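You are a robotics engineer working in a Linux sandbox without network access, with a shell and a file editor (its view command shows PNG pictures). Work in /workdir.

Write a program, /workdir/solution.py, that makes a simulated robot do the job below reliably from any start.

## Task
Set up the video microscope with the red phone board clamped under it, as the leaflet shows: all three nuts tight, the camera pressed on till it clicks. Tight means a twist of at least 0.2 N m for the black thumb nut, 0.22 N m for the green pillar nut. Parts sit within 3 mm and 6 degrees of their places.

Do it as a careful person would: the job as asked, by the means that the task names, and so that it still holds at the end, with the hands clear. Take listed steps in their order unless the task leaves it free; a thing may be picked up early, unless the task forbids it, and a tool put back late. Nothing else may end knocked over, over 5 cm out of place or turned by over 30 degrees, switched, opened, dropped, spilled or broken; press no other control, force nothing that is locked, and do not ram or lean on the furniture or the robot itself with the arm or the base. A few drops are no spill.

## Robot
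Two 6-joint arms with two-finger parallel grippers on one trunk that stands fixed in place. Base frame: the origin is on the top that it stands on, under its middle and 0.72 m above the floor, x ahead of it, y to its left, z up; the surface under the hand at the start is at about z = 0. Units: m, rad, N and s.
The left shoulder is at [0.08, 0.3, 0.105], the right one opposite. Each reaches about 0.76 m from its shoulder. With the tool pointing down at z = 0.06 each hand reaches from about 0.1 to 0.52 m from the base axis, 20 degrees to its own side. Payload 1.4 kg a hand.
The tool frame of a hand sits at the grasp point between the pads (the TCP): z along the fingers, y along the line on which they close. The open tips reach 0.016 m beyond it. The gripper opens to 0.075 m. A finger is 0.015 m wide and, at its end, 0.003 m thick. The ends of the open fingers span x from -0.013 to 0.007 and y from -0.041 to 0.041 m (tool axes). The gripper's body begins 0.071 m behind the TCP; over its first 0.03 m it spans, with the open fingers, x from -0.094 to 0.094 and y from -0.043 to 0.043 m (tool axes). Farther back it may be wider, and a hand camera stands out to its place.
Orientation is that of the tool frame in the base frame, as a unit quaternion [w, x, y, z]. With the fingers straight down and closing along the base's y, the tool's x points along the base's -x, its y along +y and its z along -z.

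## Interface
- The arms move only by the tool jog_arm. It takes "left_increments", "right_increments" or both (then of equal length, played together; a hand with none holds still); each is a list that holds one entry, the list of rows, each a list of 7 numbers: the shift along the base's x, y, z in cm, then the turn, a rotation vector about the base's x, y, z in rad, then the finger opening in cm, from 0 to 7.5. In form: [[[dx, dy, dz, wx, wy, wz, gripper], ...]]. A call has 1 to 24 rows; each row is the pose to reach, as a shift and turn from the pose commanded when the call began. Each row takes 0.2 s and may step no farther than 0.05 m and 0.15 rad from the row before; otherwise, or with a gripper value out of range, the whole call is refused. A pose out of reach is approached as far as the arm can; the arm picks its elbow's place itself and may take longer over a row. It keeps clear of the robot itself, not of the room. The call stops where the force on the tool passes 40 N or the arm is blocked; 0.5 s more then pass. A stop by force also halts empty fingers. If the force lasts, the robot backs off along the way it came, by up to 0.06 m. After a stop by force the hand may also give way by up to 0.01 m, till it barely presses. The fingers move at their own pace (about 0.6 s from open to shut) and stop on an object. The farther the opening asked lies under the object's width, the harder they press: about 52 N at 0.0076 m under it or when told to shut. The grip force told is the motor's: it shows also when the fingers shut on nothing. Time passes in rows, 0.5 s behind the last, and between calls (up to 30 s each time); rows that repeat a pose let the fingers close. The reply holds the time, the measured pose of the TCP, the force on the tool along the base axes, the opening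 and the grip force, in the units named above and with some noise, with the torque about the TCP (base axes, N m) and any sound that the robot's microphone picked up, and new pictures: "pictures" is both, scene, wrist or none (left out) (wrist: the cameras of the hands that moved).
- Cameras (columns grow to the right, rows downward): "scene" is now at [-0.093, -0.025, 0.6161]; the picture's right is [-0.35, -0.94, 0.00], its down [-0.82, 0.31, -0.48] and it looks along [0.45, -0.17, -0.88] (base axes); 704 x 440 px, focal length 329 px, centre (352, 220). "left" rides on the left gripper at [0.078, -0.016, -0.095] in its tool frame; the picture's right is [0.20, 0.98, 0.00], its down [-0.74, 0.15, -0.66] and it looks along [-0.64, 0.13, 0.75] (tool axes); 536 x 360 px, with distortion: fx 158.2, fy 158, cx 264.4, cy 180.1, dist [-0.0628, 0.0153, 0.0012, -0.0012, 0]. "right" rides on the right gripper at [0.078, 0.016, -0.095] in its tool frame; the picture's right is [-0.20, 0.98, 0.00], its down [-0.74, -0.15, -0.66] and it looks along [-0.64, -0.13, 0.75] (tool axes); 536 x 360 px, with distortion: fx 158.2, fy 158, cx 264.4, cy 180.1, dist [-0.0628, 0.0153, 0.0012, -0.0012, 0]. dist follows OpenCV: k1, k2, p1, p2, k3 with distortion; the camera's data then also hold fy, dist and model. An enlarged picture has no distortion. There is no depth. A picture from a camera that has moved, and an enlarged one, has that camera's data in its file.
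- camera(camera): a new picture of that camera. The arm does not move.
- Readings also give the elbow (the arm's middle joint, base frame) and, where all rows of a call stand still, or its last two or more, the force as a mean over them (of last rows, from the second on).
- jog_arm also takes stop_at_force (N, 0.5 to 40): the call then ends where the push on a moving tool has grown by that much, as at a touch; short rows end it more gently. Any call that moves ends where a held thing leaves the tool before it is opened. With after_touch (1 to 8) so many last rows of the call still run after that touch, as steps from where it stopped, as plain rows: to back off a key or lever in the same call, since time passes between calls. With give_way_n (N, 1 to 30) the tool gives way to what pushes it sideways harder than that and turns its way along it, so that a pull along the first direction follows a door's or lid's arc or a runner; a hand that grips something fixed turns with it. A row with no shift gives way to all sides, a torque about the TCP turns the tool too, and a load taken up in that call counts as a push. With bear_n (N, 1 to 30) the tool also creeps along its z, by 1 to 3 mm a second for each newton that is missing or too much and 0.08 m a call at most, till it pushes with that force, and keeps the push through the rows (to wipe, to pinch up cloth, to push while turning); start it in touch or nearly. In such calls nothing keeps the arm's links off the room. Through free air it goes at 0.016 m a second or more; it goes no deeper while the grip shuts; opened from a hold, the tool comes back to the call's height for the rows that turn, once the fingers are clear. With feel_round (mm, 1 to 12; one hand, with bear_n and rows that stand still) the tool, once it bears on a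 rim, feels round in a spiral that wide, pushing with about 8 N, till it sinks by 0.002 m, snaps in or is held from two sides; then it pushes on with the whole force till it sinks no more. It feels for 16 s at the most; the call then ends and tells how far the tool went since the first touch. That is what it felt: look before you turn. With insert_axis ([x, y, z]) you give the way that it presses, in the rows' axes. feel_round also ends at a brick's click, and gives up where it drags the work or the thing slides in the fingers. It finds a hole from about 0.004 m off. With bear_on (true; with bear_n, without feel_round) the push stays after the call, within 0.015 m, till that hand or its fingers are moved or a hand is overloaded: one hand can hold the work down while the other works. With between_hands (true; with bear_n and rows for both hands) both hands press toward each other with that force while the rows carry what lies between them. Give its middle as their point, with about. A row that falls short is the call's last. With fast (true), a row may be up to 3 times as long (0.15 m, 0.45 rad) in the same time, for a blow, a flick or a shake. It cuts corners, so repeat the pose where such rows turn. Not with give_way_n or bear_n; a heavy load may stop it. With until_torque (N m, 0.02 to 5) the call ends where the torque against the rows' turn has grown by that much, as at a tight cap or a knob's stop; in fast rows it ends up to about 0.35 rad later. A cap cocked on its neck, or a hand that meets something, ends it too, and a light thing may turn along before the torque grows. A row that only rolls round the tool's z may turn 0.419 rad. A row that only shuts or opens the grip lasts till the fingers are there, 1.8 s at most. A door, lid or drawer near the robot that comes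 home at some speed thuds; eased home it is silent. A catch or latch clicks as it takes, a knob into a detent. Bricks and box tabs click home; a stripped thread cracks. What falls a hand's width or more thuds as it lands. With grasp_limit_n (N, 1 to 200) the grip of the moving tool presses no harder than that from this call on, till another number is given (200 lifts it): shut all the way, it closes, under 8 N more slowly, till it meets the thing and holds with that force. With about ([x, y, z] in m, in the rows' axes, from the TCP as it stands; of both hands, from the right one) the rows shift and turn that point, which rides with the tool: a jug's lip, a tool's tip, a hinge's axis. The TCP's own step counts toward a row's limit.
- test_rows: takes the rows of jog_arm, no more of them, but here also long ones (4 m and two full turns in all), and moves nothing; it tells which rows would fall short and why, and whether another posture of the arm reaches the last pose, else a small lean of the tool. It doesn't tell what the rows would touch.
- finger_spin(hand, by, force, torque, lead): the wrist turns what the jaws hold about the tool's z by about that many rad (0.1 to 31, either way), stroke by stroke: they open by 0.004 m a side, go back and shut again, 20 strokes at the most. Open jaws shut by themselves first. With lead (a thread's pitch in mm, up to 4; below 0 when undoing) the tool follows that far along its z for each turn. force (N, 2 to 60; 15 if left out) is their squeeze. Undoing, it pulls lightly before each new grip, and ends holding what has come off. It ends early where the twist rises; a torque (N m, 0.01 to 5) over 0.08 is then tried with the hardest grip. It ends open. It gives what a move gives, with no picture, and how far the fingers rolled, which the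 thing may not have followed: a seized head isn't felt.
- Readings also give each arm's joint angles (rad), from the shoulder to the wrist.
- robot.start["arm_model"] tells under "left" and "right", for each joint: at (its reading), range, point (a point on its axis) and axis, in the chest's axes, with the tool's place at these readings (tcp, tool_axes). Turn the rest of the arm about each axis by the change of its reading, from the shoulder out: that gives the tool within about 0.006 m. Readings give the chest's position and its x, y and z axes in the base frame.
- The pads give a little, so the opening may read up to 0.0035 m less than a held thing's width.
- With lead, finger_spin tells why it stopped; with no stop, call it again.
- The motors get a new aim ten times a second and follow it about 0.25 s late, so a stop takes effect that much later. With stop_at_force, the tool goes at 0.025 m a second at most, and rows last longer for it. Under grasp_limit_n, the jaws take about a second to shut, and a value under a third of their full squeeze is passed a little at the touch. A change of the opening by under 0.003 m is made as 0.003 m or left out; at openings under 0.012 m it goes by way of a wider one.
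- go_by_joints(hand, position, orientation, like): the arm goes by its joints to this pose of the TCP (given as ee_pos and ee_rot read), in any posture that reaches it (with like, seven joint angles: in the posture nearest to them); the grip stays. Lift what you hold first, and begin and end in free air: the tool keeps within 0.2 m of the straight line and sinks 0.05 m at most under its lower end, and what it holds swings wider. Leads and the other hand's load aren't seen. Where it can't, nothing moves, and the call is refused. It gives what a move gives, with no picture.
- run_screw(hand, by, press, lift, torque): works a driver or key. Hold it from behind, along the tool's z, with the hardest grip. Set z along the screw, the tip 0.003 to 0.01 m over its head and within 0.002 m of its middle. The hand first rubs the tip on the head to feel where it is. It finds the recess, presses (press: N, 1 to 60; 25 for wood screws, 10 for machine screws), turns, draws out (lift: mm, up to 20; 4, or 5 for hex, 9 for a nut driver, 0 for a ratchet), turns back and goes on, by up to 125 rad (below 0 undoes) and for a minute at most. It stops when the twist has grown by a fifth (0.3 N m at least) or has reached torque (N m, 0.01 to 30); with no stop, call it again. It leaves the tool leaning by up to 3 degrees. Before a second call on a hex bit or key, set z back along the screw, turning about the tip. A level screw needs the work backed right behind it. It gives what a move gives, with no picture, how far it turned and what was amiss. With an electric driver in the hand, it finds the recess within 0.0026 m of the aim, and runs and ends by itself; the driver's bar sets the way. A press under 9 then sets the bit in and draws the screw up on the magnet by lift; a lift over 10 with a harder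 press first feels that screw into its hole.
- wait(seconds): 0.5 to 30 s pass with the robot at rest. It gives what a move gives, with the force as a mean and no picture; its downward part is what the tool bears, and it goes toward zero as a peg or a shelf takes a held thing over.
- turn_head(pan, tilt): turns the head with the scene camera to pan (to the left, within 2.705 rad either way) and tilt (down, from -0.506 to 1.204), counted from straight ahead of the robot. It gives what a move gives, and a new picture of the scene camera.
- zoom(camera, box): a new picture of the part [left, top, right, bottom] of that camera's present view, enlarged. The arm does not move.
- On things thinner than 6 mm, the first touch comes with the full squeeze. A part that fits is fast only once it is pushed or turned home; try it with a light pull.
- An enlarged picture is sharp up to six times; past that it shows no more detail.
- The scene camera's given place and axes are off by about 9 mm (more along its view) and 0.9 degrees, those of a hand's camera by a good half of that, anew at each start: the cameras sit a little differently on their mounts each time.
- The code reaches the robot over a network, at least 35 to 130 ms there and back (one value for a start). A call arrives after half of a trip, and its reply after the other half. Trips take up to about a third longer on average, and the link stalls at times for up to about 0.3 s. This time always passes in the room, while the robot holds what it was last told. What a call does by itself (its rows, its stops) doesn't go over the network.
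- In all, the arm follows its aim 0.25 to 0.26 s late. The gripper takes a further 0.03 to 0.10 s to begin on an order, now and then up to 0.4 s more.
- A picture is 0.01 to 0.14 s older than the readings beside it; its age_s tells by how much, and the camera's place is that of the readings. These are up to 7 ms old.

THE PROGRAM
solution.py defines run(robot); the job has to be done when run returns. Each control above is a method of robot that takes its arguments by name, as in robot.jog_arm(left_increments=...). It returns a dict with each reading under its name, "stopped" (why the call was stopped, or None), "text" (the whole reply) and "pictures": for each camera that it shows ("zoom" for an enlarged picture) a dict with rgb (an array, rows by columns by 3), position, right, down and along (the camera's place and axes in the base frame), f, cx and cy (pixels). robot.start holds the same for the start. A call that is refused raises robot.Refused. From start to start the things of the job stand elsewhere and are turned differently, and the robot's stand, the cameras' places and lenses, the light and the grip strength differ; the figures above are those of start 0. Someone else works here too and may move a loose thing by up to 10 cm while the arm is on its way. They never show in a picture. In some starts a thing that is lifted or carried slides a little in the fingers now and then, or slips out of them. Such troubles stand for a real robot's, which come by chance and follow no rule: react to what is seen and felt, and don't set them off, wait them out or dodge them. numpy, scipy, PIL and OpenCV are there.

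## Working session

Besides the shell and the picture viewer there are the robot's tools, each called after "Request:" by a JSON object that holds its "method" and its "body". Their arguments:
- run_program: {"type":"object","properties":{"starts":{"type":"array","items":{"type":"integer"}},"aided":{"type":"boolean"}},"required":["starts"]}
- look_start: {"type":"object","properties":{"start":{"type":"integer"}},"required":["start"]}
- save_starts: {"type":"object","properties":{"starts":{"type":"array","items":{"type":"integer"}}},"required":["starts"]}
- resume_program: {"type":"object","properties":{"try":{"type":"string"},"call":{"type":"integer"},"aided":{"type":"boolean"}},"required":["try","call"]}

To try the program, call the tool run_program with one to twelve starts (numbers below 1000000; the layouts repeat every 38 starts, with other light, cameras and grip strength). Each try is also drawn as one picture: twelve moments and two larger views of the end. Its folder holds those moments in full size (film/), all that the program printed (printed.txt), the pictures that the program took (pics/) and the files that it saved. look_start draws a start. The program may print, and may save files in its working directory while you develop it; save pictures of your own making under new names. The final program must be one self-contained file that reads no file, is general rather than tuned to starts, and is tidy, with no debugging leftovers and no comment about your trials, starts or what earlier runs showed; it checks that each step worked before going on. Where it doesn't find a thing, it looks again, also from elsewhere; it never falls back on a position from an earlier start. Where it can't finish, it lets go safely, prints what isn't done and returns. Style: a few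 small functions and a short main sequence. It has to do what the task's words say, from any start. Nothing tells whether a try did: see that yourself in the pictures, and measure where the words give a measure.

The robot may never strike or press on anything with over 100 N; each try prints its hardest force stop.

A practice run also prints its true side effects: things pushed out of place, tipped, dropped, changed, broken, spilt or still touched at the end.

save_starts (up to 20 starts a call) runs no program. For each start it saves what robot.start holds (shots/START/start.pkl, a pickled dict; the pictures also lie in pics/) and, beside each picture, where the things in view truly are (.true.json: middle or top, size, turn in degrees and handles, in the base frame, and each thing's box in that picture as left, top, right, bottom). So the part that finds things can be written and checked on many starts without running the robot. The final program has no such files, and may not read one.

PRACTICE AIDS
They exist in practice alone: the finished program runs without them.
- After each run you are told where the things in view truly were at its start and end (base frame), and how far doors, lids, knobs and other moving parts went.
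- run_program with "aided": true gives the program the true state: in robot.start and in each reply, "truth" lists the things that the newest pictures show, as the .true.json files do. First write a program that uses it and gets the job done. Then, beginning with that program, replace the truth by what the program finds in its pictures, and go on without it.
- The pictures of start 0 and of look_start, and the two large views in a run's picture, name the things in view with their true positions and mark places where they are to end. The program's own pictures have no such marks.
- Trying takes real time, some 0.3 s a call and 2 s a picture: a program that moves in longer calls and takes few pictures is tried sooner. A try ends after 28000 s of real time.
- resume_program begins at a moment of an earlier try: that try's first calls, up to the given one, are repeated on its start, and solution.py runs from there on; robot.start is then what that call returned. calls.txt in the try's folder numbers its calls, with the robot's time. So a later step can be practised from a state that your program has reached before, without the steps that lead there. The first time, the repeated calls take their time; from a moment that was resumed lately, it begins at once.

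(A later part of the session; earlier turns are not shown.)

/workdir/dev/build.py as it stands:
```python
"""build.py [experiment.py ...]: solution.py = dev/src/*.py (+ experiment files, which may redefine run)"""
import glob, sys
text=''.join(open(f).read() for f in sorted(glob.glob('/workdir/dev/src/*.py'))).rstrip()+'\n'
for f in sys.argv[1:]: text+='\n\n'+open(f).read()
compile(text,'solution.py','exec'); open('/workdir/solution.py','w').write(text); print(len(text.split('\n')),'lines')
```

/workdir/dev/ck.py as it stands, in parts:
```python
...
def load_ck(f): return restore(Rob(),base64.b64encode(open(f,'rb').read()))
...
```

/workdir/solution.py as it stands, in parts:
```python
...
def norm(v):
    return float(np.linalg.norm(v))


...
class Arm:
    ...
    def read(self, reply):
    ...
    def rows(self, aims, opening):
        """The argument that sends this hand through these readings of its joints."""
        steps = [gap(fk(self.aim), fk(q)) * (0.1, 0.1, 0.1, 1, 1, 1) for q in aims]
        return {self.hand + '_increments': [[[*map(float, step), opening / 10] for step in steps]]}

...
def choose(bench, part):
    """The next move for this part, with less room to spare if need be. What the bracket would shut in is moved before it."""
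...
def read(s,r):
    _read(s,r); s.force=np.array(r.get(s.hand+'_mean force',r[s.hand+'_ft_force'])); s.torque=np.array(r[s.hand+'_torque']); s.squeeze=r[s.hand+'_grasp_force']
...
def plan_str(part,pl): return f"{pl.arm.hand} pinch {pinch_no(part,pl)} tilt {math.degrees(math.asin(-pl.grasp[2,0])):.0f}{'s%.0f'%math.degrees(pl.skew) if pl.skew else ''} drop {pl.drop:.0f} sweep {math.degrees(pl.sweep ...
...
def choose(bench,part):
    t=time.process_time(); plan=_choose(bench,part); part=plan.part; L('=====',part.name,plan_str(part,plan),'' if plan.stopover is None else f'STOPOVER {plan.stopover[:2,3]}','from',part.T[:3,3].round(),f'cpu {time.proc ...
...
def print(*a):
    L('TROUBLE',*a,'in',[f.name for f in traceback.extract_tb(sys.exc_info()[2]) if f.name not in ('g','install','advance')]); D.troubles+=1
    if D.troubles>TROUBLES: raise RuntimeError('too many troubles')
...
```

```bash
cd /workdir; for s in 81 83; do awk '/CHECKPOINT 15/{f=1} f' runs/060_start$s/dbg.txt | grep -v "see#" | cut -c1-200 | head -60; done
```

```text
[1060 1940s] CHECKPOINT 15 1060
[1060 1940s] ===== monitor left pinch 4 tilt 58 drop 0 sweep 0 cost 0.9  from [419.  57.   4.] cpu 1 LEAN 0.00 j3 0.138
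[1063 1949s]   grip (27,) width 27.3 squeeze 0.1
[1066 1957s]   settle l 1 calls, miss (1.5 2.0 0.6 | -0.5 -0.3 -0.1) F [ 0.5 -0.3 -1. ] sag 
[1070 1964s]   settle l 3 calls, miss (0.5 -0.4 0.6 | 0.1 0.1 0.0) F [0.7 0.2 1.2] sag [-14.   1.  -5.  10. -16.  -3.]
[1071 1965s]   grip (0, 200) width 13.3 squeeze 60.2
[1075 1969s] in hand (1.4 -0.0 -0.9 | 0.0 -0.3 0.1)
[1076 1974s] TEXT jog_arm ['stopped in row 19 (left hand): the arm was blocked; the commanded pose is now the measured one']
[1078 1978s]   settle l 1 calls, miss (-0.1 -0.3 -4.8 | 0.5 0.1 -0.0) F [-0.6  0.5 -1.5] sag 
[1078 1978s] attend 237 mm 78 deg
[1086 1987s] TEXT jog_arm ['stopped in row 9 (left hand): the arm was blocked; the commanded pose is now the measured one']
[1088 1991s] TEXT jog_arm ['stopped in row 10 (left hand): the arm was blocked; the commanded pose is now the measured one']
[1089 1993s]   settle l 5 calls, miss (-1.0 2.4 -3.3 | 0.9 0.3 0.0) F [ 0.02  0.16 -0.91] sag [  0.  -8. -14. -25.   3.   1.]
[1096 2001s] WIGGLE monitor ros (2.2 -5.6 20.2 | -1.7 -0.7 -0.1) level 18.0 rest 0.0 F [ 0.9 -2.9  1.2]
[1097 2003s] TEXT jog_arm ['stopped in row 4 (left hand): the arm was blocked; the commanded pose is now the measured one']
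[1099 2008s] TEXT jog_arm ['stopped in row 9 (left hand): the arm was blocked; the commanded pose is now the measured one']
[1101 2015s] TEXT jog_arm ['stopped in row 24 (left hand): the arm was blocked; the commanded pose is now the measured one']
[1103 2017s] WIGGLE monitor hop (1.9 -3.9 19.7 | -1.1 -0.7 -0.1) level 18.0 rest 0.0 F [ 1.6 -2.8  0.1]
[1109 2022s] TEXT jog_arm ['stopped in row 9 (left hand): the arm was blocked; the commanded pose is now the measured one']
[1112 2031s] TEXT jog_arm ['stopped in row 3 (left hand): the arm was blocked; the commanded pose is now the measured one']
[1113 2032s] WIGGLE monitor ros (3.2 -6.5 18.8 | -1.5 -0.7 0.1) level 18.0 rest 0.0 F [-0.14  0.35 -0.09]
[1114 2034s] TEXT jog_arm ['stopped in row 6 (left hand): the arm was blocked; the commanded pose is now the measured one']
[1116 2039s] TEXT jog_arm ['stopped in row 10 (left hand): the arm was blocked; the commanded pose is now the measured one']
[1118 2047s] TEXT jog_arm ['stopped in row 24 (left hand): the arm was blocked; the commanded pose is now the measured one']
[1120 2049s] WIGGLE monitor hop (1.6 -3.8 18.3 | -1.1 -0.6 -0.1) level 18.0 rest 0.0 F [-0.5 -0.3 -0.3]
[1122 2053s] TEXT jog_arm ['stopped in row 9 (left hand): the arm was blocked; the commanded pose is now the measured one']
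[1125 2062s] TEXT jog_arm ['stopped in row 3 (left hand): the arm was blocked; the commanded pose is now the measured one']
[1126 2063s] WIGGLE monitor ros (-0.0 -1.2 17.0 | -0.6 -0.5 0.4) level 18.0 rest 0.0 F [-0.23  0.88 -0.28]
[1127 2065s] TEXT jog_arm ['stopped in row 6 (left hand): the arm was blocked; the commanded pose is now the measured one']
[1133 2070s] TEXT jog_arm ['stopped in row 9 (left hand): the arm was blocked; the commanded pose is now the measured one']
[1135 2078s] TEXT jog_arm ['stopped in row 24 (left hand): the arm was blocked; the commanded pose is now the measured one']
[1137 2081s] TEXT jog_arm ['stopped in row 2 (left hand): the arm was blocked; the commanded pose is now the measured one']
[1138 2082s] WIGGLE monitor hop (4.6 -5.3 18.1 | -1.1 -0.5 0.2) level 18.0 rest 0.0 F [-0.01  0.22 -0.23]
[1140 2087s] TEXT jog_arm ['stopped in row 9 (left hand): the arm was blocked; the commanded pose is now the measured one']
[1143 2096s] TEXT jog_arm ['stopped in row 4 (left hand): the arm was blocked; the commanded pose is now the measured one']
[1144 2097s] WIGGLE monitor ros (1.4 -2.9 18.0 | -1.2 -0.5 -0.1) level 18.0 rest 0.0 F [-0.03  0.27 -0.28]
[1147 2106s] WIGGLE monitor hop (0.6 -6.8 18.3 | -1.3 -0.6 -0.1) level 18.0 rest 0.0 F [ 1.4 -3.   1.1]
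[1154 2111s] TEXT jog_arm ['stopped in row 9 (left hand): the arm was blocked; the commanded pose is now the measured one']
[1157 2120s] TEXT jog_arm ['stopped in row 3 (left hand): the arm was blocked; the commanded pose is now the measured one']
[1158 2122s] WIGGLE monitor ros (3.7 -4.6 18.8 | -1.3 -0.5 0.1) level 18.0 rest 0.0 F [-0.13  0.24 -0.11]
[1160 2126s] TEXT jog_arm ['stopped in row 9 (left hand): the arm was blocked; the commanded pose is now the measured one']
[1162 2134s] TEXT jog_arm ['stopped in row 24 (left hand): the arm was blocked; the commanded pose is now the measured one']
[1164 2137s] TEXT jog_arm ['stopped in row 4 (left hand): the arm was blocked; the commanded pose is now the measured one']
[1165 2138s] WIGGLE monitor hop (-0.9 -2.3 17.9 | -0.8 -0.0 0.2) level 18.0 rest 0.0 F [ 0.14  0.25 -0.35]
[1167 2143s] TEXT jog_arm ['stopped in row 9 (left hand): the arm was blocked; the commanded pose is now the measured one']
[1170 2152s] TEXT jog_arm ['stopped in row 3 (left hand): the arm was blocked; the commanded pose is now the measured one']
[1171 2153s] WIGGLE monitor ros (2.2 -6.9 19.4 | -1.6 -0.5 0.1) level 18.0 rest 0.0 F [-0.26  0.36 -0.24]
[1179 2163s] WIGGLE monitor hop (2.3 -0.2 17.1 | -0.6 -0.4 0.0) level 18.0 rest 0.0 F [ 0.2 -2.3  0.9]
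[1181 2167s] TEXT jog_arm ['stopped in row 9 (left hand): the arm was blocked; the commanded pose is now the measured one']
[1183 2175s] TEXT jog_arm ['stopped in row 24 (left hand): the arm was blocked; the commanded pose is now the measured one']
[1185 2178s] WIGGLE monitor ros (-0.1 -2.9 15.8 | -0.3 -0.4 0.2) level 18.0 rest 0.0 F [ 0.   1.3 -1.7]
[1187 2182s] TEXT jog_arm ['stopped in row 9 (left hand): the arm was blocked; the commanded pose is now the measured one']
[1189 2189s] TEXT jog_arm ['stopped in row 24 (left hand): the arm was blocked; the commanded pose is now the measured one']
[1191 2193s] TEXT jog_arm ['stopped in row 4 (left hand): the arm was blocked; the commanded pose is now the measured one']
[1192 2194s] WIGGLE monitor hop (6.6 -2.0 16.3 | -0.6 -0.4 0.5) level 18.0 rest 0.0 F [0.08 0.24 0.04]
[1199 2204s] WIGGLE monitor ros (0.3 -0.7 16.4 | -0.5 -0.5 -0.1) level 18.0 rest 0.0 F [ 0.2 -0.2 -0.5]
[1202 2213s] WIGGLE monitor hop (1.0 -5.3 17.4 | -0.9 -0.7 -0.1) level 18.0 rest 0.0 F [ 0.9 -2.3  0.3]
[1204 2217s] TEXT jog_arm ['stopped in row 9 (left hand): the arm was blocked; the commanded pose is now the measured one']
[1207 2226s] TEXT jog_arm ['stopped in row 3 (left hand): the arm was blocked; the commanded pose is now the measured one']
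[1208 2227s] WIGGLE monitor ros (4.8 -4.6 17.9 | -1.4 -0.7 0.2) level 18.0 rest 0.0 F [-0.21  0.19 -0.12]
[982 1858s] CHECKPOINT 15 982
[982 1858s] ===== monitor left pinch 1 tilt 70 drop 0 sweep 0 cost 1.3  from [ 599. -114.    4.] cpu 0 LEAN 0.00 j3 -0.014
[985 1866s]   grip (27,) width 26.9 squeeze 0.1
[988 1873s]   settle l 1 calls, miss (-1.1 0.4 0.2 | -0.2 0.8 0.6) F [-1.1 -0.5 -0.5] sag 
[992 1880s]   settle l 3 calls, miss (-0.1 1.4 -1.6 | 0.1 -0.1 -0.1) F [0. 0. 0.] sag [ 1.  4. -3. -1.  9. 15.]
[993 1882s]   grip (0, 200) width 13.4 squeeze 59.6
[996 1883s] in hand (-2.1 0.6 0.4 | -0.3 -0.0 0.3)
[999 1894s]   settle l 2 calls, miss (0.4 0.1 -4.0 | 0.6 0.5 0.4) F [ 0.3 -0.3  0.4] sag [  1.  -4.  -7. -15.  14.  15.]
[1000 1899s] attend 287 mm 17 deg
[1010 1906s]   settle l 2 calls, miss (0.3 -0.3 0.1 | 0.2 0.0 0.1) F [ 0.5 -0.1  0.1] sag [  3.  -7.  -7. -20.  17.  18.]
[1020 1914s] WIGGLE monitor ros (-0.9 -0.1 9.5 | 0.4 0.3 0.3) level 18.0 rest 0.0 F [-1.2  1.6 -2.4]
[1021 1916s]     slide: off (-0.9 -0.1 -1.0 | 0.2 0.3 0.4) aim [ 0.1 -0.2  0.6] F [ 2.5 -3.   0.8] T  w 13.4
[1021 1916s]    SLIDE 1 drop 0
[1023 1918s] MOVED small white monitor [ 358. -270.  196.] [0.157, 0.235]
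[1023 1918s]   grip (22,) width 22.4 squeeze 0.0
[1029 1920s] RESULT monitor True (0.1 -0.4 -2.0 | 0.3 -0.8 0.5)
[1029 1920s] CHECKPOINT end 1029
[1032 1930s] DONE cpu 244 05:45:29
```

```bash
cd /workdir; export OMP_NUM_THREADS=1; cat > /tmp/adm.py <<'EOF'
exec(open('/workdir/dev/ck.py').read())
import time
bench,stand,parts=load_ck('/workdir/runs/058_start85/ck_6_426.z')
part=parts[6]; calls=[]
class R:
    class Refused(Exception): pass
    def test_rows(s,**k):
        (name,(rows,)),=k.items(); assert len(rows)<=24 and all(len(r)==7 and all(type(v) is float for v in r[:6]) for r in rows),rows
        calls.append(rows); n=len(rows)
        if rows[0][6]>6: return {'text':'every row is in reach'}
        return {'text':f"left hand would fall short: row {n-1}, {n} (row {n-1}: the arm would meet the robot's body; short by 0.004 m and 0.0 rad; no clear posture reaches the last pose from here)"}
for a in bench.arms: a.robot=R(); a.verdicts={}
t=time.time(); pl=choose(bench,part); print(plan_str(part,pl),pl.stopover is None,len(calls),time.time()-t)
part.failed.append(pl)
t=time.time(); pl=choose(bench,part); print(plan_str(part,pl),pl.stopover is None,len(calls),time.time()-t)
r=np.array(calls[-1]); print(r.round(2), 'length',np.linalg.norm(np.diff(r[:,:3],axis=0),axis=1).sum(), type(calls[-1][0][6]))
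EOF
python3 /tmp/adm.py 2>&1 | tail -22; python3 dev/build.py; python3 -m pyflakes solution.py 2>&1 | head; grep -n -i "debug\|trial\|start [0-9]\|todo\|open(" solution.py | head; awk 'length>165' solution.py | wc -l
```

```text
left pinch 0 tilt -10 drop 0 sweep 0 cost 1.2 False 0 11.370197534561157
left pinch 1 tilt 0s-26 drop 0 sweep 0 cost 2.8 False 22 9.754478693008423
[[ -3.84  -4.17   7.98  -0.08  -0.63  -0.2    6.55]
 [ -9.73  -5.13  20.48  -0.34  -1.19  -0.19   6.55]
 [-16.97   1.93  34.47  -0.75  -1.54   0.05   6.55]
 [-15.38  -4.21  23.61  -0.46  -1.36  -0.2    6.55]
 [-15.2   -6.37  12.58  -0.18  -1.14  -0.42   6.55]
 [-16.23  -5.07   2.85   0.09  -0.89  -0.62   6.55]
 [-18.15  -1.26  -4.48   0.36  -0.62  -0.78   6.55]
 [-20.51   3.84  -8.85   0.62  -0.32  -0.91   6.55]
 [-22.87   8.96 -10.25   0.87  -0.01  -1.     6.55]
 [-24.01  10.66 -12.7    0.87  -0.01  -1.     6.55]
 [-23.61  10.66 -13.11   0.87  -0.01  -1.     6.55]
 [-24.01  10.26 -13.1    0.87  -0.01  -1.     6.55]
 [-24.42  10.66 -13.09   0.87  -0.01  -1.     6.55]
 [-24.02  11.06 -13.11   0.87  -0.01  -1.     6.55]] length 91.66496501107294 <class 'float'>
2708 lines
python3.13: No module named pyflakes
0
```

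```bash
cd /workdir; cp solution.py /tmp/solution_061.py
```

```text
(no output)
```

Request:
{"method": "run_program", "body": {"starts": [89,90,91,92,93,94,95,97,98,99,100,101]}}

```text
start 89: the program ran to its end; ended at 1974 s after 1028 calls; force stops 0; side effects: none; picture: runs/061_start89/film.png
truly, at the start (base frame, m): teal board cradle middle [0.562, 0.25, 0.004], turned 49.0 degrees; red phone board middle [0.338, 0.088, 0.01], turned -59.0 degrees; gold board clamp middle [0.457, 0.038, 0.004], turned 168.0 degrees; gold board clamp middle [0.486, 0.15, 0.004], turned 79.0 degrees; long black spacer middle [0.27, 0.203, 0.028], turned -8.0 degrees; short orange spacer middle [0.56, -0.056, 0.01], turned 0.0 degrees; white ring lamp middle [0.254, -0.274, 0.011], turned 126.0 degrees; grey focus arm middle [0.357, -0.391, 0.02], turned -90.0 degrees; black zoom lens middle [0.098, -0.148, 0.043], turned 4.0 degrees; black monitor bracket middle [0.201, -0.453, 0.012], turned 178.0 degrees; thick silver washer middle [0.442, -0.107, 0.003], turned -14.0 degrees; small white monitor middle [0.571, 0.051, 0.043], turned -55.0 degrees; black thumb nut middle [0.488, 0.092, 0.008], turned 83.0 degrees; black thumb nut middle [0.199, 0.252, 0.008], turned 9.0 degrees; blue microscope camera middle [0.432, -0.308, 0.02], turned -1.0 degrees; green pillar nut middle [0.426, -0.207, 0.008], turned 1.0 degrees
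truly, at the end (base frame, m): teal board cradle middle [0.277, -0.085, 0.02], turned -90.0 degrees; red phone board middle [0.277, -0.085, 0.023], turned -90.0 degrees; gold board clamp middle [0.277, -0.02, 0.026], turned 90.0 degrees; gold board clamp middle [0.277, -0.151, 0.026], turned -90.0 degrees; short orange spacer middle [0.359, -0.085, 0.103], turned 0.0 degrees; white ring lamp middle [0.311, -0.085, 0.082], turned -90.0 degrees; grey focus arm middle [0.312, -0.085, 0.132], turned -91.0 degrees; black zoom lens middle [0.276, -0.084, 0.137], turned 3.0 degrees; black monitor bracket middle [0.358, -0.149, 0.164], turned -91.0 degrees; thick silver washer middle [0.36, -0.085, 0.179], turned -43.0 degrees; small white monitor middle [0.358, -0.169, 0.196], turned -91.0 degrees; black thumb nut middle [0.277, -0.151, 0.038], turned 100.0 degrees; black thumb nut middle [0.277, -0.019, 0.038], turned -124.0 degrees; blue microscope camera middle [0.276, -0.084, 0.19], turned 43.0 degrees; green pillar nut middle [0.36, -0.085, 0.189], turned -131.0 degrees

start 90: the program ran to its end; ended at 1909 s after 990 calls; force stops 0; side effects: none; picture: runs/061_start90/film.png
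truly, at the start (base frame, m): teal board cradle middle [0.159, 0.075, 0.004], turned 179.0 degrees; red phone board middle [0.379, 0.111, 0.01], turned -95.0 degrees; gold board clamp middle [0.421, 0.225, 0.004], turned 46.0 degrees; gold board clamp middle [0.144, 0.16, 0.004], turned 150.0 degrees; long black spacer middle [0.476, -0.205, 0.028], turned 154.0 degrees; short orange spacer middle [0.538, 0.073, 0.01], turned 109.0 degrees; white ring lamp middle [0.461, -0.094, 0.011], turned -23.0 degrees; grey focus arm middle [0.129, -0.055, 0.02], turned 14.0 degrees; black zoom lens middle [0.307, -0.298, 0.043], turned -103.0 degrees; black monitor bracket middle [0.288, -0.421, 0.012], turned -157.0 degrees; thick silver washer middle [0.098, -0.169, 0.003], turned 66.0 degrees; small white monitor middle [0.449, 0.127, 0.043], turned -92.0 degrees; black thumb nut middle [0.594, 0.036, 0.008], turned -158.0 degrees; black thumb nut middle [0.424, 0.009, 0.008], turned -160.0 degrees; blue microscope camera middle [0.392, -0.275, 0.02], turned 23.0 degrees; green pillar nut middle [0.32, -0.222, 0.008], turned 148.0 degrees
truly, at the end (base frame, m): teal board cradle middle [0.276, -0.085, 0.02], turned -90.0 degrees; red phone board middle [0.276, -0.085, 0.023], turned -90.0 degrees; gold board clamp middle [0.276, -0.15, 0.026], turned -90.0 degrees; gold board clamp middle [0.277, -0.019, 0.026], turned 90.0 degrees; short orange spacer middle [0.359, -0.085, 0.103], turned 90.0 degrees; white ring lamp middle [0.311, -0.085, 0.082], turned -90.0 degrees; grey focus arm middle [0.312, -0.085, 0.132], turned -90.0 degrees; black zoom lens middle [0.276, -0.086, 0.137], turned -34.0 degrees; black monitor bracket middle [0.36, -0.149, 0.164], turned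 -90.0 degrees; thick silver washer middle [0.36, -0.086, 0.179], turned -103.0 degrees; small white monitor middle [0.359, -0.17, 0.196], turned -90.0 degrees; black thumb nut middle [0.276, -0.151, 0.038], turned 172.0 degrees; black thumb nut middle [0.276, -0.019, 0.038], turned 1.0 degrees; blue microscope camera middle [0.276, -0.086, 0.19], turned -12.0 degrees; green pillar nut middle [0.359, -0.085, 0.189], turned -53.0 degrees

start 91: the program ran to its end; ended at 1937 s after 1045 calls; force stops 0; side effects: none; picture: runs/061_start91/film.png
truly, at the start (base frame, m): teal board cradle middle [0.246, 0.273, 0.004], turned -91.0 degrees; red phone board middle [0.335, 0.206, 0.01], turned -82.0 degrees; gold board clamp middle [0.589, 0.228, 0.004], turned -178.0 degrees; gold board clamp middle [0.122, 0.035, 0.004], turned -8.0 degrees; long black spacer middle [0.543, 0.129, 0.028], turned -33.0 degrees; short orange spacer middle [0.541, 0.36, 0.01], turned 8.0 degrees; white ring lamp middle [0.193, -0.384, 0.011], turned -54.0 degrees; grey focus arm middle [0.35, -0.2, 0.02], turned -124.0 degrees; black zoom lens middle [0.467, -0.018, 0.043], turned -127.0 degrees; black monitor bracket middle [0.341, -0.352, 0.012], turned 97.0 degrees; thick silver washer middle [0.182, -0.121, 0.003], turned -19.0 degrees; small white monitor middle [0.45, 0.139, 0.043], turned -93.0 degrees; black thumb nut middle [0.506, 0.19, 0.008], turned 174.0 degrees; black thumb nut middle [0.402, 0.215, 0.008], turned 114.0 degrees; blue microscope camera middle [0.488, -0.128, 0.02], turned 156.0 degrees; green pillar nut middle [0.069, -0.141, 0.008], turned -19.0 degrees
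truly, at the end (base frame, m): teal board cradle middle [0.277, 0.015, 0.02], turned -90.0 degrees; red phone board middle [0.277, 0.015, 0.023], turned -90.0 degrees; gold board clamp middle [0.277, -0.05, 0.026], turned -90.0 degrees; gold board clamp middle [0.277, 0.081, 0.026], turned 91.0 degrees; long black spacer middle [0.36, 0.015, 0.044], turned 0.0 degrees; short orange spacer middle [0.36, 0.015, 0.103], turned 0.0 degrees; white ring lamp middle [0.312, 0.015, 0.081], turned -90.0 degrees; grey focus arm middle [0.313, 0.015, 0.132], turned -90.0 degrees; black zoom lens middle [0.277, 0.015, 0.137], turned -133.0 degrees; black monitor bracket middle [0.36, -0.049, 0.165], turned -90.0 degrees; thick silver washer middle [0.361, 0.015, 0.18], turned -5.0 degrees; small white monitor middle [0.359, -0.069, 0.197], turned -90.0 degrees; black thumb nut middle [0.277, -0.051, 0.038], turned 126.0 degrees; black thumb nut middle [0.277, 0.081, 0.038], turned 156.0 degrees; blue microscope camera middle [0.276, 0.015, 0.19], turned -174.0 degrees; green pillar nut middle [0.36, 0.015, 0.19], turned -113.0 degrees
the left thumb nut is not where it was; trying again

start 92: the program ran to its end; ended at 1835 s after 973 calls; force stops 0; side effects: none; picture: runs/061_start92/film.png
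truly, at the start (base frame, m): teal board cradle middle [0.147, 0.107, 0.004], turned -127.0 degrees; red phone board middle [0.38, 0.283, 0.01], turned -94.0 degrees; gold board clamp middle [0.268, 0.28, 0.004], turned 142.0 degrees; gold board clamp middle [0.174, 0.455, 0.004], turned 5.0 degrees; long black spacer middle [0.177, 0.318, 0.028], turned -179.0 degrees; short orange spacer middle [0.546, 0.197, 0.01], turned -7.0 degrees; white ring lamp middle [0.317, -0.094, 0.011], turned 134.0 degrees; grey focus arm middle [0.468, -0.236, 0.02], turned -91.0 degrees; black zoom lens middle [0.442, 0.161, 0.043], turned 146.0 degrees; black monitor bracket middle [0.264, -0.25, 0.012], turned 175.0 degrees; thick silver washer middle [0.522, 0.125, 0.003], turned 13.0 degrees; small white monitor middle [0.468, 0.321, 0.043], turned -75.0 degrees; black thumb nut middle [0.277, 0.376, 0.008], turned -18.0 degrees; black thumb nut middle [0.361, 0.384, 0.008], turned 48.0 degrees; blue microscope camera middle [0.184, -0.049, 0.02], turned -105.0 degrees; green pillar nut middle [0.488, 0.047, 0.008], turned 1.0 degrees
truly, at the end (base frame, m): teal board cradle middle [0.277, 0.115, 0.02], turned -89.0 degrees; red phone board middle [0.277, 0.115, 0.023], turned -89.0 degrees; gold board clamp middle [0.277, 0.181, 0.026], turned 90.0 degrees; gold board clamp middle [0.278, 0.049, 0.026], turned -90.0 degrees; white ring lamp middle [0.312, 0.115, 0.081], turned -90.0 degrees; grey focus arm middle [0.313, 0.115, 0.132], turned -90.0 degrees; black zoom lens middle [0.277, 0.115, 0.137], turned 151.0 degrees; black monitor bracket middle [0.36, 0.052, 0.165], turned -90.0 degrees; thick silver washer middle [0.361, 0.116, 0.18], turned 47.0 degrees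; small white monitor middle [0.359, 0.031, 0.197], turned -90.0 degrees; black thumb nut middle [0.277, 0.181, 0.038], turned 32.0 degrees; black thumb nut middle [0.277, 0.049, 0.038], turned -25.0 degrees; blue microscope camera middle [0.276, 0.115, 0.19], turned -91.0 degrees; green pillar nut middle [0.36, 0.115, 0.19], turned 163.0 degrees

start 93: the program ran to its end; ended at 2019 s after 1080 calls; force stops 0; side effects: none; picture: runs/061_start93/film.png
truly, at the start (base frame, m): teal board cradle middle [0.261, 0.11, 0.004], turned -91.0 degrees; red phone board middle [0.393, 0.115, 0.01], turned -110.0 degrees; gold board clamp middle [0.15, 0.008, 0.004], turned 28.0 degrees; gold board clamp middle [0.108, 0.118, 0.004], turned 64.0 degrees; long black spacer middle [0.166, -0.147, 0.028], turned 24.0 degrees; short orange spacer middle [0.218, 0.254, 0.01], turned 42.0 degrees; white ring lamp middle [0.255, -0.265, 0.011], turned -81.0 degrees; grey focus arm middle [0.444, -0.147, 0.02], turned 17.0 degrees; black zoom lens middle [0.313, -0.514, 0.043], turned 136.0 degrees; black monitor bracket middle [0.22, -0.433, 0.012], turned -8.0 degrees; thick silver washer middle [0.476, 0.047, 0.003], turned -2.0 degrees; small white monitor middle [0.597, 0.041, 0.043], turned -118.0 degrees; black thumb nut middle [0.572, 0.165, 0.008], turned 54.0 degrees; black thumb nut middle [0.455, -0.016, 0.008], turned -19.0 degrees; blue microscope camera middle [0.481, -0.283, 0.02], turned -169.0 degrees; green pillar nut middle [0.34, -0.398, 0.008], turned -53.0 degrees
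truly, at the end (base frame, m): teal board cradle middle [0.276, -0.085, 0.02], turned -90.0 degrees; red phone board middle [0.276, -0.085, 0.023], turned -90.0 degrees; gold board clamp middle [0.277, -0.151, 0.026], turned -90.0 degrees; gold board clamp middle [0.276, -0.019, 0.026], turned 90.0 degrees; long black spacer middle [0.359, -0.085, 0.043], turned 1.0 degrees; short orange spacer middle [0.359, -0.085, 0.103], turned -90.0 degrees; white ring lamp middle [0.311, -0.085, 0.082], turned -90.0 degrees; grey focus arm middle [0.313, -0.086, 0.133], turned -89.0 degrees; black zoom lens middle [0.277, -0.086, 0.137], turned -134.0 degrees; black monitor bracket middle [0.36, -0.149, 0.165], turned -90.0 degrees; thick silver washer middle [0.36, -0.085, 0.179], turned -63.0 degrees; small white monitor middle [0.361, -0.169, 0.197], turned -90.0 degrees; black thumb nut middle [0.277, -0.151, 0.038], turned 55.0 degrees; black thumb nut middle [0.277, -0.019, 0.038], turned 157.0 degrees; blue microscope camera middle [0.276, -0.086, 0.19], turned -119.0 degrees; green pillar nut middle [0.36, -0.085, 0.189], turned 55.0 degrees

start 94: the program ran to its end; ended at 1874 s after 1006 calls; force stops 0; side effects: none; picture: runs/061_start94/film.png
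truly, at the start (base frame, m): teal board cradle middle [0.188, 0.101, 0.004], turned 101.0 degrees; red phone board middle [0.292, 0.091, 0.01], turned -108.0 degrees; gold board clamp middle [0.36, 0.244, 0.004], turned -169.0 degrees; gold board clamp middle [0.517, 0.136, 0.004], turned 51.0 degrees; long black spacer middle [0.083, 0.131, 0.028], turned 53.0 degrees; short orange spacer middle [0.301, 0.192, 0.01], turned 28.0 degrees; white ring lamp middle [0.326, -0.251, 0.011], turned -90.0 degrees; grey focus arm middle [0.31, -0.339, 0.02], turned -96.0 degrees; black zoom lens middle [0.467, -0.184, 0.043], turned 158.0 degrees; black monitor bracket middle [0.207, -0.408, 0.012], turned 1.0 degrees; thick silver washer middle [0.411, 0.063, 0.003], turned 44.0 degrees; small white monitor middle [0.577, -0.005, 0.043], turned -90.0 degrees; black thumb nut middle [0.545, 0.218, 0.008], turned 112.0 degrees; black thumb nut middle [0.492, -0.003, 0.008], turned 174.0 degrees; blue microscope camera middle [0.219, -0.478, 0.02], turned -81.0 degrees; green pillar nut middle [0.451, -0.063, 0.008], turned 125.0 degrees
truly, at the end (base frame, m): teal board cradle middle [0.277, -0.085, 0.02], turned 90.0 degrees; red phone board middle [0.277, -0.085, 0.023], turned -90.0 degrees; gold board clamp middle [0.276, -0.019, 0.026], turned 90.0 degrees; gold board clamp middle [0.277, -0.15, 0.026], turned -90.0 degrees; short orange spacer middle [0.36, -0.084, 0.103], turned 0.0 degrees; white ring lamp middle [0.312, -0.084, 0.081], turned -90.0 degrees; grey focus arm middle [0.313, -0.085, 0.132], turned -90.0 degrees; black zoom lens middle [0.277, -0.085, 0.137], turned 170.0 degrees; black monitor bracket middle [0.359, -0.148, 0.165], turned -91.0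 degrees; thick silver washer middle [0.36, -0.084, 0.18], turned -26.0 degrees; small white monitor middle [0.358, -0.169, 0.197], turned -91.0 degrees; black thumb nut middle [0.277, -0.151, 0.038], turned 87.0 degrees; black thumb nut middle [0.277, -0.019, 0.038], turned -169.0 degrees; blue microscope camera middle [0.276, -0.085, 0.19], turned -118.0 degrees; green pillar nut middle [0.36, -0.085, 0.19], turned 8.0 degrees
the monitor bracket has slid too far in the fingers; trying again
the blue camera slipped out of the fingers; trying again

start 95: the program ran to its end; ended at 1901 s after 1005 calls; force stops 0; side effects: none; picture: runs/061_start95/film.png
truly, at the start (base frame, m): teal board cradle middle [0.204, 0.346, 0.004], turned -108.0 degrees; red phone board middle [0.327, 0.306, 0.01], turned -72.0 degrees; gold board clamp middle [0.128, 0.464, 0.004], turned 102.0 degrees; gold board clamp middle [0.435, 0.244, 0.004], turned -21.0 degrees; long black spacer middle [0.531, 0.062, 0.028], turned 6.0 degrees; short orange spacer middle [0.456, 0.187, 0.01], turned 122.0 degrees; white ring lamp middle [0.364, -0.105, 0.011], turned -164.0 degrees; grey focus arm middle [0.373, -0.341, 0.02], turned 53.0 degrees; black zoom lens middle [0.564, 0.2, 0.043], turned 162.0 degrees; black monitor bracket middle [0.223, -0.156, 0.012], turned 39.0 degrees; thick silver washer middle [0.175, 0.06, 0.003], turned 152.0 degrees; small white monitor middle [0.474, 0.386, 0.043], turned -98.0 degrees; black thumb nut middle [0.268, 0.45, 0.008], turned 70.0 degrees; black thumb nut middle [0.558, 0.3, 0.008], turned 41.0 degrees; blue microscope camera middle [0.459, 0.085, 0.02], turned 30.0 degrees; green pillar nut middle [0.256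, -0.285, 0.008], turned 96.0 degrees
truly, at the end (base frame, m): teal board cradle middle [0.277, 0.115, 0.02], turned 90.0 degrees; red phone board middle [0.277, 0.115, 0.023], turned -90.0 degrees; gold board clamp middle [0.277, 0.181, 0.026], turned 90.0 degrees; gold board clamp middle [0.277, 0.049, 0.026], turned -89.0 degrees; long black spacer middle [0.36, 0.115, 0.043], turned 90.0 degrees; short orange spacer middle [0.36, 0.115, 0.103], turned 179.0 degrees; white ring lamp middle [0.311, 0.116, 0.082], turned -91.0 degrees; grey focus arm middle [0.313, 0.116, 0.132], turned -91.0 degrees; black zoom lens middle [0.276, 0.118, 0.137], turned 128.0 degrees; black monitor bracket middle [0.359, 0.051, 0.164], turned -91.0 degrees; thick silver washer middle [0.36, 0.115, 0.179], turned 129.0 degrees; small white monitor middle [0.358, 0.031, 0.196], turned -91.0 degrees; black thumb nut middle [0.277, 0.181, 0.038], turned 107.0 degrees; black thumb nut middle [0.277, 0.049, 0.038], turned 49.0 degrees; blue microscope camera middle [0.276, 0.118, 0.19], turned 42.0 degrees; green pillar nut middle [0.36, 0.115, 0.189], turned 64.0 degrees
the left thumb nut is not where it was; trying again

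start 97: the program ran to its end; ended at 611 s after 181 calls; force stops 0; side effects: none; picture: runs/061_start97/film.png
truly, at the start (base frame, m): teal board cradle middle [0.458, -0.25, 0.004], turned -33.0 degrees; red phone board middle [0.376, 0.034, 0.01], turned -98.0 degrees; gold board clamp middle [0.167, 0.163, 0.004], turned 172.0 degrees; gold board clamp middle [0.113, -0.011, 0.004], turned -46.0 degrees; long black spacer middle [0.342, 0.132, 0.028], turned 65.0 degrees; short orange spacer middle [0.411, 0.176, 0.01], turned -156.0 degrees; white ring lamp middle [0.404, -0.371, 0.011], turned 74.0 degrees; grey focus arm middle [0.171, -0.474, 0.02], turned -147.0 degrees; black zoom lens middle [0.48, -0.13, 0.043], turned -36.0 degrees; black monitor bracket middle [0.371, -0.572, 0.012], turned 23.0 degrees; thick silver washer middle [0.544, 0.008, 0.003], turned 100.0 degrees; small white monitor middle [0.446, -0.019, 0.043], turned -88.0 degrees; black thumb nut middle [0.304, 0.017, 0.008], turned 7.0 degrees; black thumb nut middle [0.188, -0.023, 0.008], turned 168.0 degrees; blue microscope camera middle [0.599, -0.177, 0.02], turned 90.0 degrees; green pillar nut middle [0.138, -0.152, 0.008], turned 141.0 degrees
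truly, at the end (base frame, m): teal board cradle middle [0.258, -0.142, 0.036], turned 88.0 degrees; red phone board middle [0.376, 0.034, 0.01], turned -98.0 degrees; gold board clamp middle [0.167, 0.163, 0.004], turned 172.0 degrees; gold board clamp middle [0.113, -0.011, 0.004], turned -46.0 degrees; long black spacer middle [0.342, 0.132, 0.028], turned 65.0 degrees; short orange spacer middle [0.411, 0.176, 0.01], turned -156.0 degrees; white ring lamp middle [0.404, -0.371, 0.011], turned 74.0 degrees; grey focus arm middle [0.171, -0.474, 0.02], turned -147.0 degrees; black zoom lens middle [0.48, -0.13, 0.043], turned -36.0 degrees; black monitor bracket middle [0.371, -0.572, 0.012], turned 23.0 degrees; thick silver washer middle [0.544, 0.008, 0.003], turned 100.0 degrees; small white monitor middle [0.446, -0.019, 0.043], turned -88.0 degrees; black thumb nut middle [0.304, 0.017, 0.008], turned 7.0 degrees; black thumb nut middle [0.188, -0.023, 0.008], turned 168.0 degrees; blue microscope camera middle [0.599, -0.177, 0.02], turned 90.0 degrees; green pillar nut middle [0.138, -0.152, 0.008], turned 141.0 degrees
the teal cradle slipped out of the fingers; trying again
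the teal cradle is not where it was; trying again
something is in the way at the teal cradle; trying again
something is in the way at the teal cradle; trying again
something is in the way at the teal cradle; trying again
something is in the way at the teal cradle; trying again
something is in the way at the teal cradle; trying again
Stopped: no hand can take the teal cradle to its place. Not in place: teal cradle, red phone board, left gold clamp, right gold clamp, left thumb nut, right thumb nut, long spacer, ring lamp, orange spacer, focus arm, monitor bracket, washer, green nut, zoom lens, blue camera, monitor

start 98: the program ran to its end; ended at 1965 s after 1072 calls; force stops 0; side effects: none; picture: runs/061_start98/film.png
truly, at the start (base frame, m): teal board cradle middle [0.601, 0.136, 0.004], turned 100.0 degrees; red phone board middle [0.318, 0.051, 0.01], turned -94.0 degrees; gold board clamp middle [0.115, -0.135, 0.004], turned 133.0 degrees; gold board clamp middle [0.177, 0.063, 0.004], turned 74.0 degrees; long black spacer middle [0.61, -0.148, 0.028], turned -74.0 degrees; short orange spacer middle [0.665, -0.051, 0.01], turned -116.0 degrees; white ring lamp middle [0.312, -0.335, 0.011], turned -90.0 degrees; grey focus arm middle [0.355, -0.427, 0.02], turned -72.0 degrees; black zoom lens middle [0.476, -0.324, 0.043], turned 177.0 degrees; black monitor bracket middle [0.15, -0.48, 0.012], turned -27.0 degrees; small white monitor middle [0.484, -0.034, 0.043], turned -107.0 degrees; black thumb nut middle [0.403, -0.038, 0.008], turned 105.0 degrees; black thumb nut middle [0.527, -0.159, 0.008], turned -8.0 degrees; blue microscope camera middle [0.467, -0.236, 0.02], turned -169.0 degrees; green pillar nut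 middle [0.305, -0.529, 0.008], turned -117.0 degrees; red thumb nut middle [0.39, 0.31, 0.008], turned -90.0 degrees
truly, at the end (base frame, m): teal board cradle middle [0.278, -0.185, 0.02], turned 90.0 degrees; red phone board middle [0.278, -0.185, 0.023], turned -90.0 degrees; gold board clamp middle [0.277, -0.12, 0.026], turned 91.0 degrees; gold board clamp middle [0.277, -0.251, 0.026], turned -89.0 degrees; long black spacer middle [0.36, -0.185, 0.043], turned -90.0 degrees; short orange spacer middle [0.36, -0.185, 0.103], turned 180.0 degrees; white ring lamp middle [0.312, -0.185, 0.082], turned -90.0 degrees; grey focus arm middle [0.313, -0.185, 0.132], turned -91.0 degrees; black zoom lens middle [0.277, -0.184, 0.137], turned 175.0 degrees; black monitor bracket middle [0.359, -0.249, 0.164], turned -91.0 degrees; thick silver washer middle [0.361, -0.185, 0.179], turned 60.0 degrees; small white monitor middle [0.359, -0.27, 0.196], turned -91.0 degrees; black thumb nut middle [0.277, -0.119, 0.038], turned 134.0 degrees; black thumb nut middle [0.277, -0.251, 0.038], turned 49.0 degrees; blue microscope camera middle [0.277, -0.184, 0.19], turned 178.0 degrees; green pillar nut middle [0.36, -0.185, 0.189], turned -123.0 degrees
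the green nut does not sit right; trying again
the green nut slipped out of the fingers; trying again

start 99: the program ran to its end; ended at 676 s after 374 calls; force stops 0; side effects: none; picture: runs/061_start99/film.png
truly, at the start (base frame, m): teal board cradle middle [0.483, -0.061, 0.004], turned -146.0 degrees; red phone board middle [0.339, 0.083, 0.01], turned -92.0 degrees; gold board clamp middle [0.397, 0.169, 0.004], turned 108.0 degrees; gold board clamp middle [0.128, -0.027, 0.004], turned -28.0 degrees; long black spacer middle [0.267, 0.045, 0.028], turned 174.0 degrees; short orange spacer middle [0.526, 0.134, 0.01], turned 12.0 degrees; white ring lamp middle [0.285, -0.327, 0.011], turned 11.0 degrees; grey focus arm middle [0.106, -0.173, 0.02], turned -89.0 degrees; black zoom lens middle [0.38, -0.551, 0.043], turned -38.0 degrees; black monitor bracket middle [0.382, -0.451, 0.012], turned 180.0 degrees; thick silver washer middle [0.197, -0.328, 0.003], turned -86.0 degrees; small white monitor middle [0.436, 0.063, 0.043], turned -104.0 degrees; black thumb nut middle [0.615, -0.083, 0.008], turned -27.0 degrees; black thumb nut middle [0.662, 0.026, 0.008], turned -132.0 degrees; blue microscope camera middle [0.454, -0.227, 0.02], turned 22.0 degrees; green pillar nut middle [0.436, -0.363, 0.008], turned -17.0 degrees
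truly, at the end (base frame, m): teal board cradle middle [0.277, -0.135, 0.02], turned -90.0 degrees; red phone board middle [0.277, -0.135, 0.023], turned -90.0 degrees; gold board clamp middle [0.277, -0.07, 0.026], turned 90.0 degrees; gold board clamp middle [0.277, -0.201, 0.026], turned -90.0 degrees; long black spacer middle [0.267, 0.045, 0.028], turned 174.0 degrees; short orange spacer middle [0.526, 0.134, 0.01], turned 12.0 degrees; white ring lamp middle [0.285, -0.327, 0.011], turned 11.0 degrees; grey focus arm middle [0.106, -0.173, 0.02], turned -89.0 degrees; black zoom lens middle [0.38, -0.551, 0.043], turned -38.0 degrees; black monitor bracket middle [0.382, -0.451, 0.012], turned 180.0 degrees; thick silver washer middle [0.197, -0.328, 0.003], turned -86.0 degrees; small white monitor middle [0.436, 0.063, 0.043], turned -104.0 degrees; black thumb nut middle [0.277, -0.069, 0.038], turned 14.0 degrees; black thumb nut middle [0.721, -0.013, 0.008], turned -132.0 degrees; blue microscope camera middle [0.454, -0.227, 0.02], turned 22.0 degrees; green pillar nut middle [0.436, -0.363, 0.008], turned -17.0 degrees
the right thumb nut is not where it was; trying again
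Stopped: no hand can take the right thumb nut to its place. Not in place: right thumb nut, long spacer, ring lamp, orange spacer, focus arm, monitor bracket, washer, green nut, zoom lens, blue camera, monitor

start 100: the program ran to its end; ended at 2065 s after 1092 calls; force stops 0; side effects: none; picture: runs/061_start100/film.png
truly, at the start (base frame, m): teal board cradle middle [0.109, -0.076, 0.004], turned 104.0 degrees; red phone board middle [0.318, 0.032, 0.01], turned -88.0 degrees; gold board clamp middle [0.297, 0.108, 0.004], turned -2.0 degrees; gold board clamp middle [0.106, 0.16, 0.004], turned -16.0 degrees; long black spacer middle [0.401, 0.095, 0.028], turned -32.0 degrees; short orange spacer middle [0.469, -0.138, 0.01], turned 155.0 degrees; white ring lamp middle [0.319, -0.41, 0.011], turned -156.0 degrees; grey focus arm middle [0.318, -0.628, 0.02], turned -98.0 degrees; black zoom lens middle [0.54, -0.169, 0.043], turned -149.0 degrees; black monitor bracket middle [0.394, -0.537, 0.012], turned -15.0 degrees; thick silver washer middle [0.459, -0.268, 0.003], turned -134.0 degrees; small white monitor middle [0.55, 0.039, 0.043], turned -129.0 degrees; black thumb nut middle [0.416, -0.069, 0.008], turned -152.0 degrees; black thumb nut middle [0.541, -0.081, 0.008], turned -119.0 degrees; blue microscope camera middle [0.434, -0.352, 0.02], turned 156.0 degrees; green pillar nut middle [0.222, -0.371, 0.008], turned 58.0 degrees
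truly, at the end (base frame, m): teal board cradle middle [0.276, -0.185, 0.02], turned 91.0 degrees; red phone board middle [0.276, -0.185, 0.023], turned -90.0 degrees; gold board clamp middle [0.275, -0.121, 0.026], turned 91.0 degrees; gold board clamp middle [0.277, -0.252, 0.026], turned -89.0 degrees; long black spacer middle [0.359, -0.185, 0.044], turned -88.0 degrees; white ring lamp middle [0.311, -0.186, 0.082], turned -89.0 degrees; grey focus arm middle [0.312, -0.186, 0.132], turned -89.0 degrees; black zoom lens middle [0.276, -0.187, 0.137], turned -155.0 degrees; black monitor bracket middle [0.359, -0.249, 0.165], turned -90.0 degrees; thick silver washer middle [0.36, -0.185, 0.18], turned 173.0 degrees; small white monitor middle [0.358, -0.27, 0.196], turned -90.0 degrees; black thumb nut middle [0.275, -0.12, 0.038], turned -23.0 degrees; black thumb nut middle [0.277, -0.252, 0.038], turned -135.0 degrees; blue microscope camera middle [0.275, -0.187, 0.19], turned 134.0 degrees; green pillar nut middle [0.359, -0.185, 0.19], turned -4.0 degrees
the right thumb nut is not where it was; trying again

start 101: the program ran to its end; ended at 1772 s after 980 calls; force stops 0; side effects: none; picture: runs/061_start101/film.png
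truly, at the start (base frame, m): teal board cradle middle [0.221, 0.122, 0.004], turned 161.0 degrees; red phone board middle [0.324, 0.084, 0.01], turned -82.0 degrees; gold board clamp middle [0.2, 0.242, 0.004], turned 37.0 degrees; gold board clamp middle [0.45, 0.236, 0.004], turned 146.0 degrees; long black spacer middle [0.317, 0.208, 0.028], turned 159.0 degrees; short orange spacer middle [0.418, 0.141, 0.01], turned -147.0 degrees; white ring lamp middle [0.311, -0.243, 0.011], turned -87.0 degrees; grey focus arm middle [0.326, -0.322, 0.02], turned -91.0 degrees; black zoom lens middle [0.534, -0.024, 0.043], turned 151.0 degrees; black monitor bracket middle [0.252, -0.413, 0.012], turned -4.0 degrees; thick silver washer middle [0.425, -0.054, 0.003], turned -10.0 degrees; small white monitor middle [0.505, 0.078, 0.043], turned -114.0 degrees; black thumb nut middle [0.403, 0.292, 0.008], turned -51.0 degrees; black thumb nut middle [0.534, 0.173, 0.008], turned 139.0 degrees; blue microscope camera middle [0.143, -0.194, 0.02], turned -153.0 degrees; green pillar nut middle [0.297, -0.493, 0.008], turned 2.0 degrees
truly, at the end (base frame, m): teal board cradle middle [0.277, -0.085, 0.02], turned -90.0 degrees; red phone board middle [0.277, -0.085, 0.023], turned -90.0 degrees; gold board clamp middle [0.277, -0.019, 0.026], turned 90.0 degrees; gold board clamp middle [0.276, -0.15, 0.026], turned -90.0 degrees; long black spacer middle [0.36, -0.085, 0.043], turned 90.0 degrees; short orange spacer middle [0.36, -0.085, 0.103], turned 179.0 degrees; white ring lamp middle [0.311, -0.085, 0.082], turned -91.0 degrees; grey focus arm middle [0.313, -0.084, 0.132], turned -91.0 degrees; black zoom lens middle [0.276, -0.083, 0.137], turned 119.0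 degrees; black monitor bracket middle [0.358, -0.149, 0.164], turned -92.0 degrees; thick silver washer middle [0.36, -0.085, 0.179], turned -29.0 degrees; small white monitor middle [0.357, -0.17, 0.196], turned -92.0 degrees; black thumb nut middle [0.277, -0.151, 0.038], turned -89.0 degrees; black thumb nut middle [0.277, -0.019, 0.038], turned -146.0 degrees; blue microscope camera middle [0.276, -0.083, 0.19], turned 114.0 degrees; green pillar nut middle [0.36, -0.085, 0.189], turned -3.0 degrees
```

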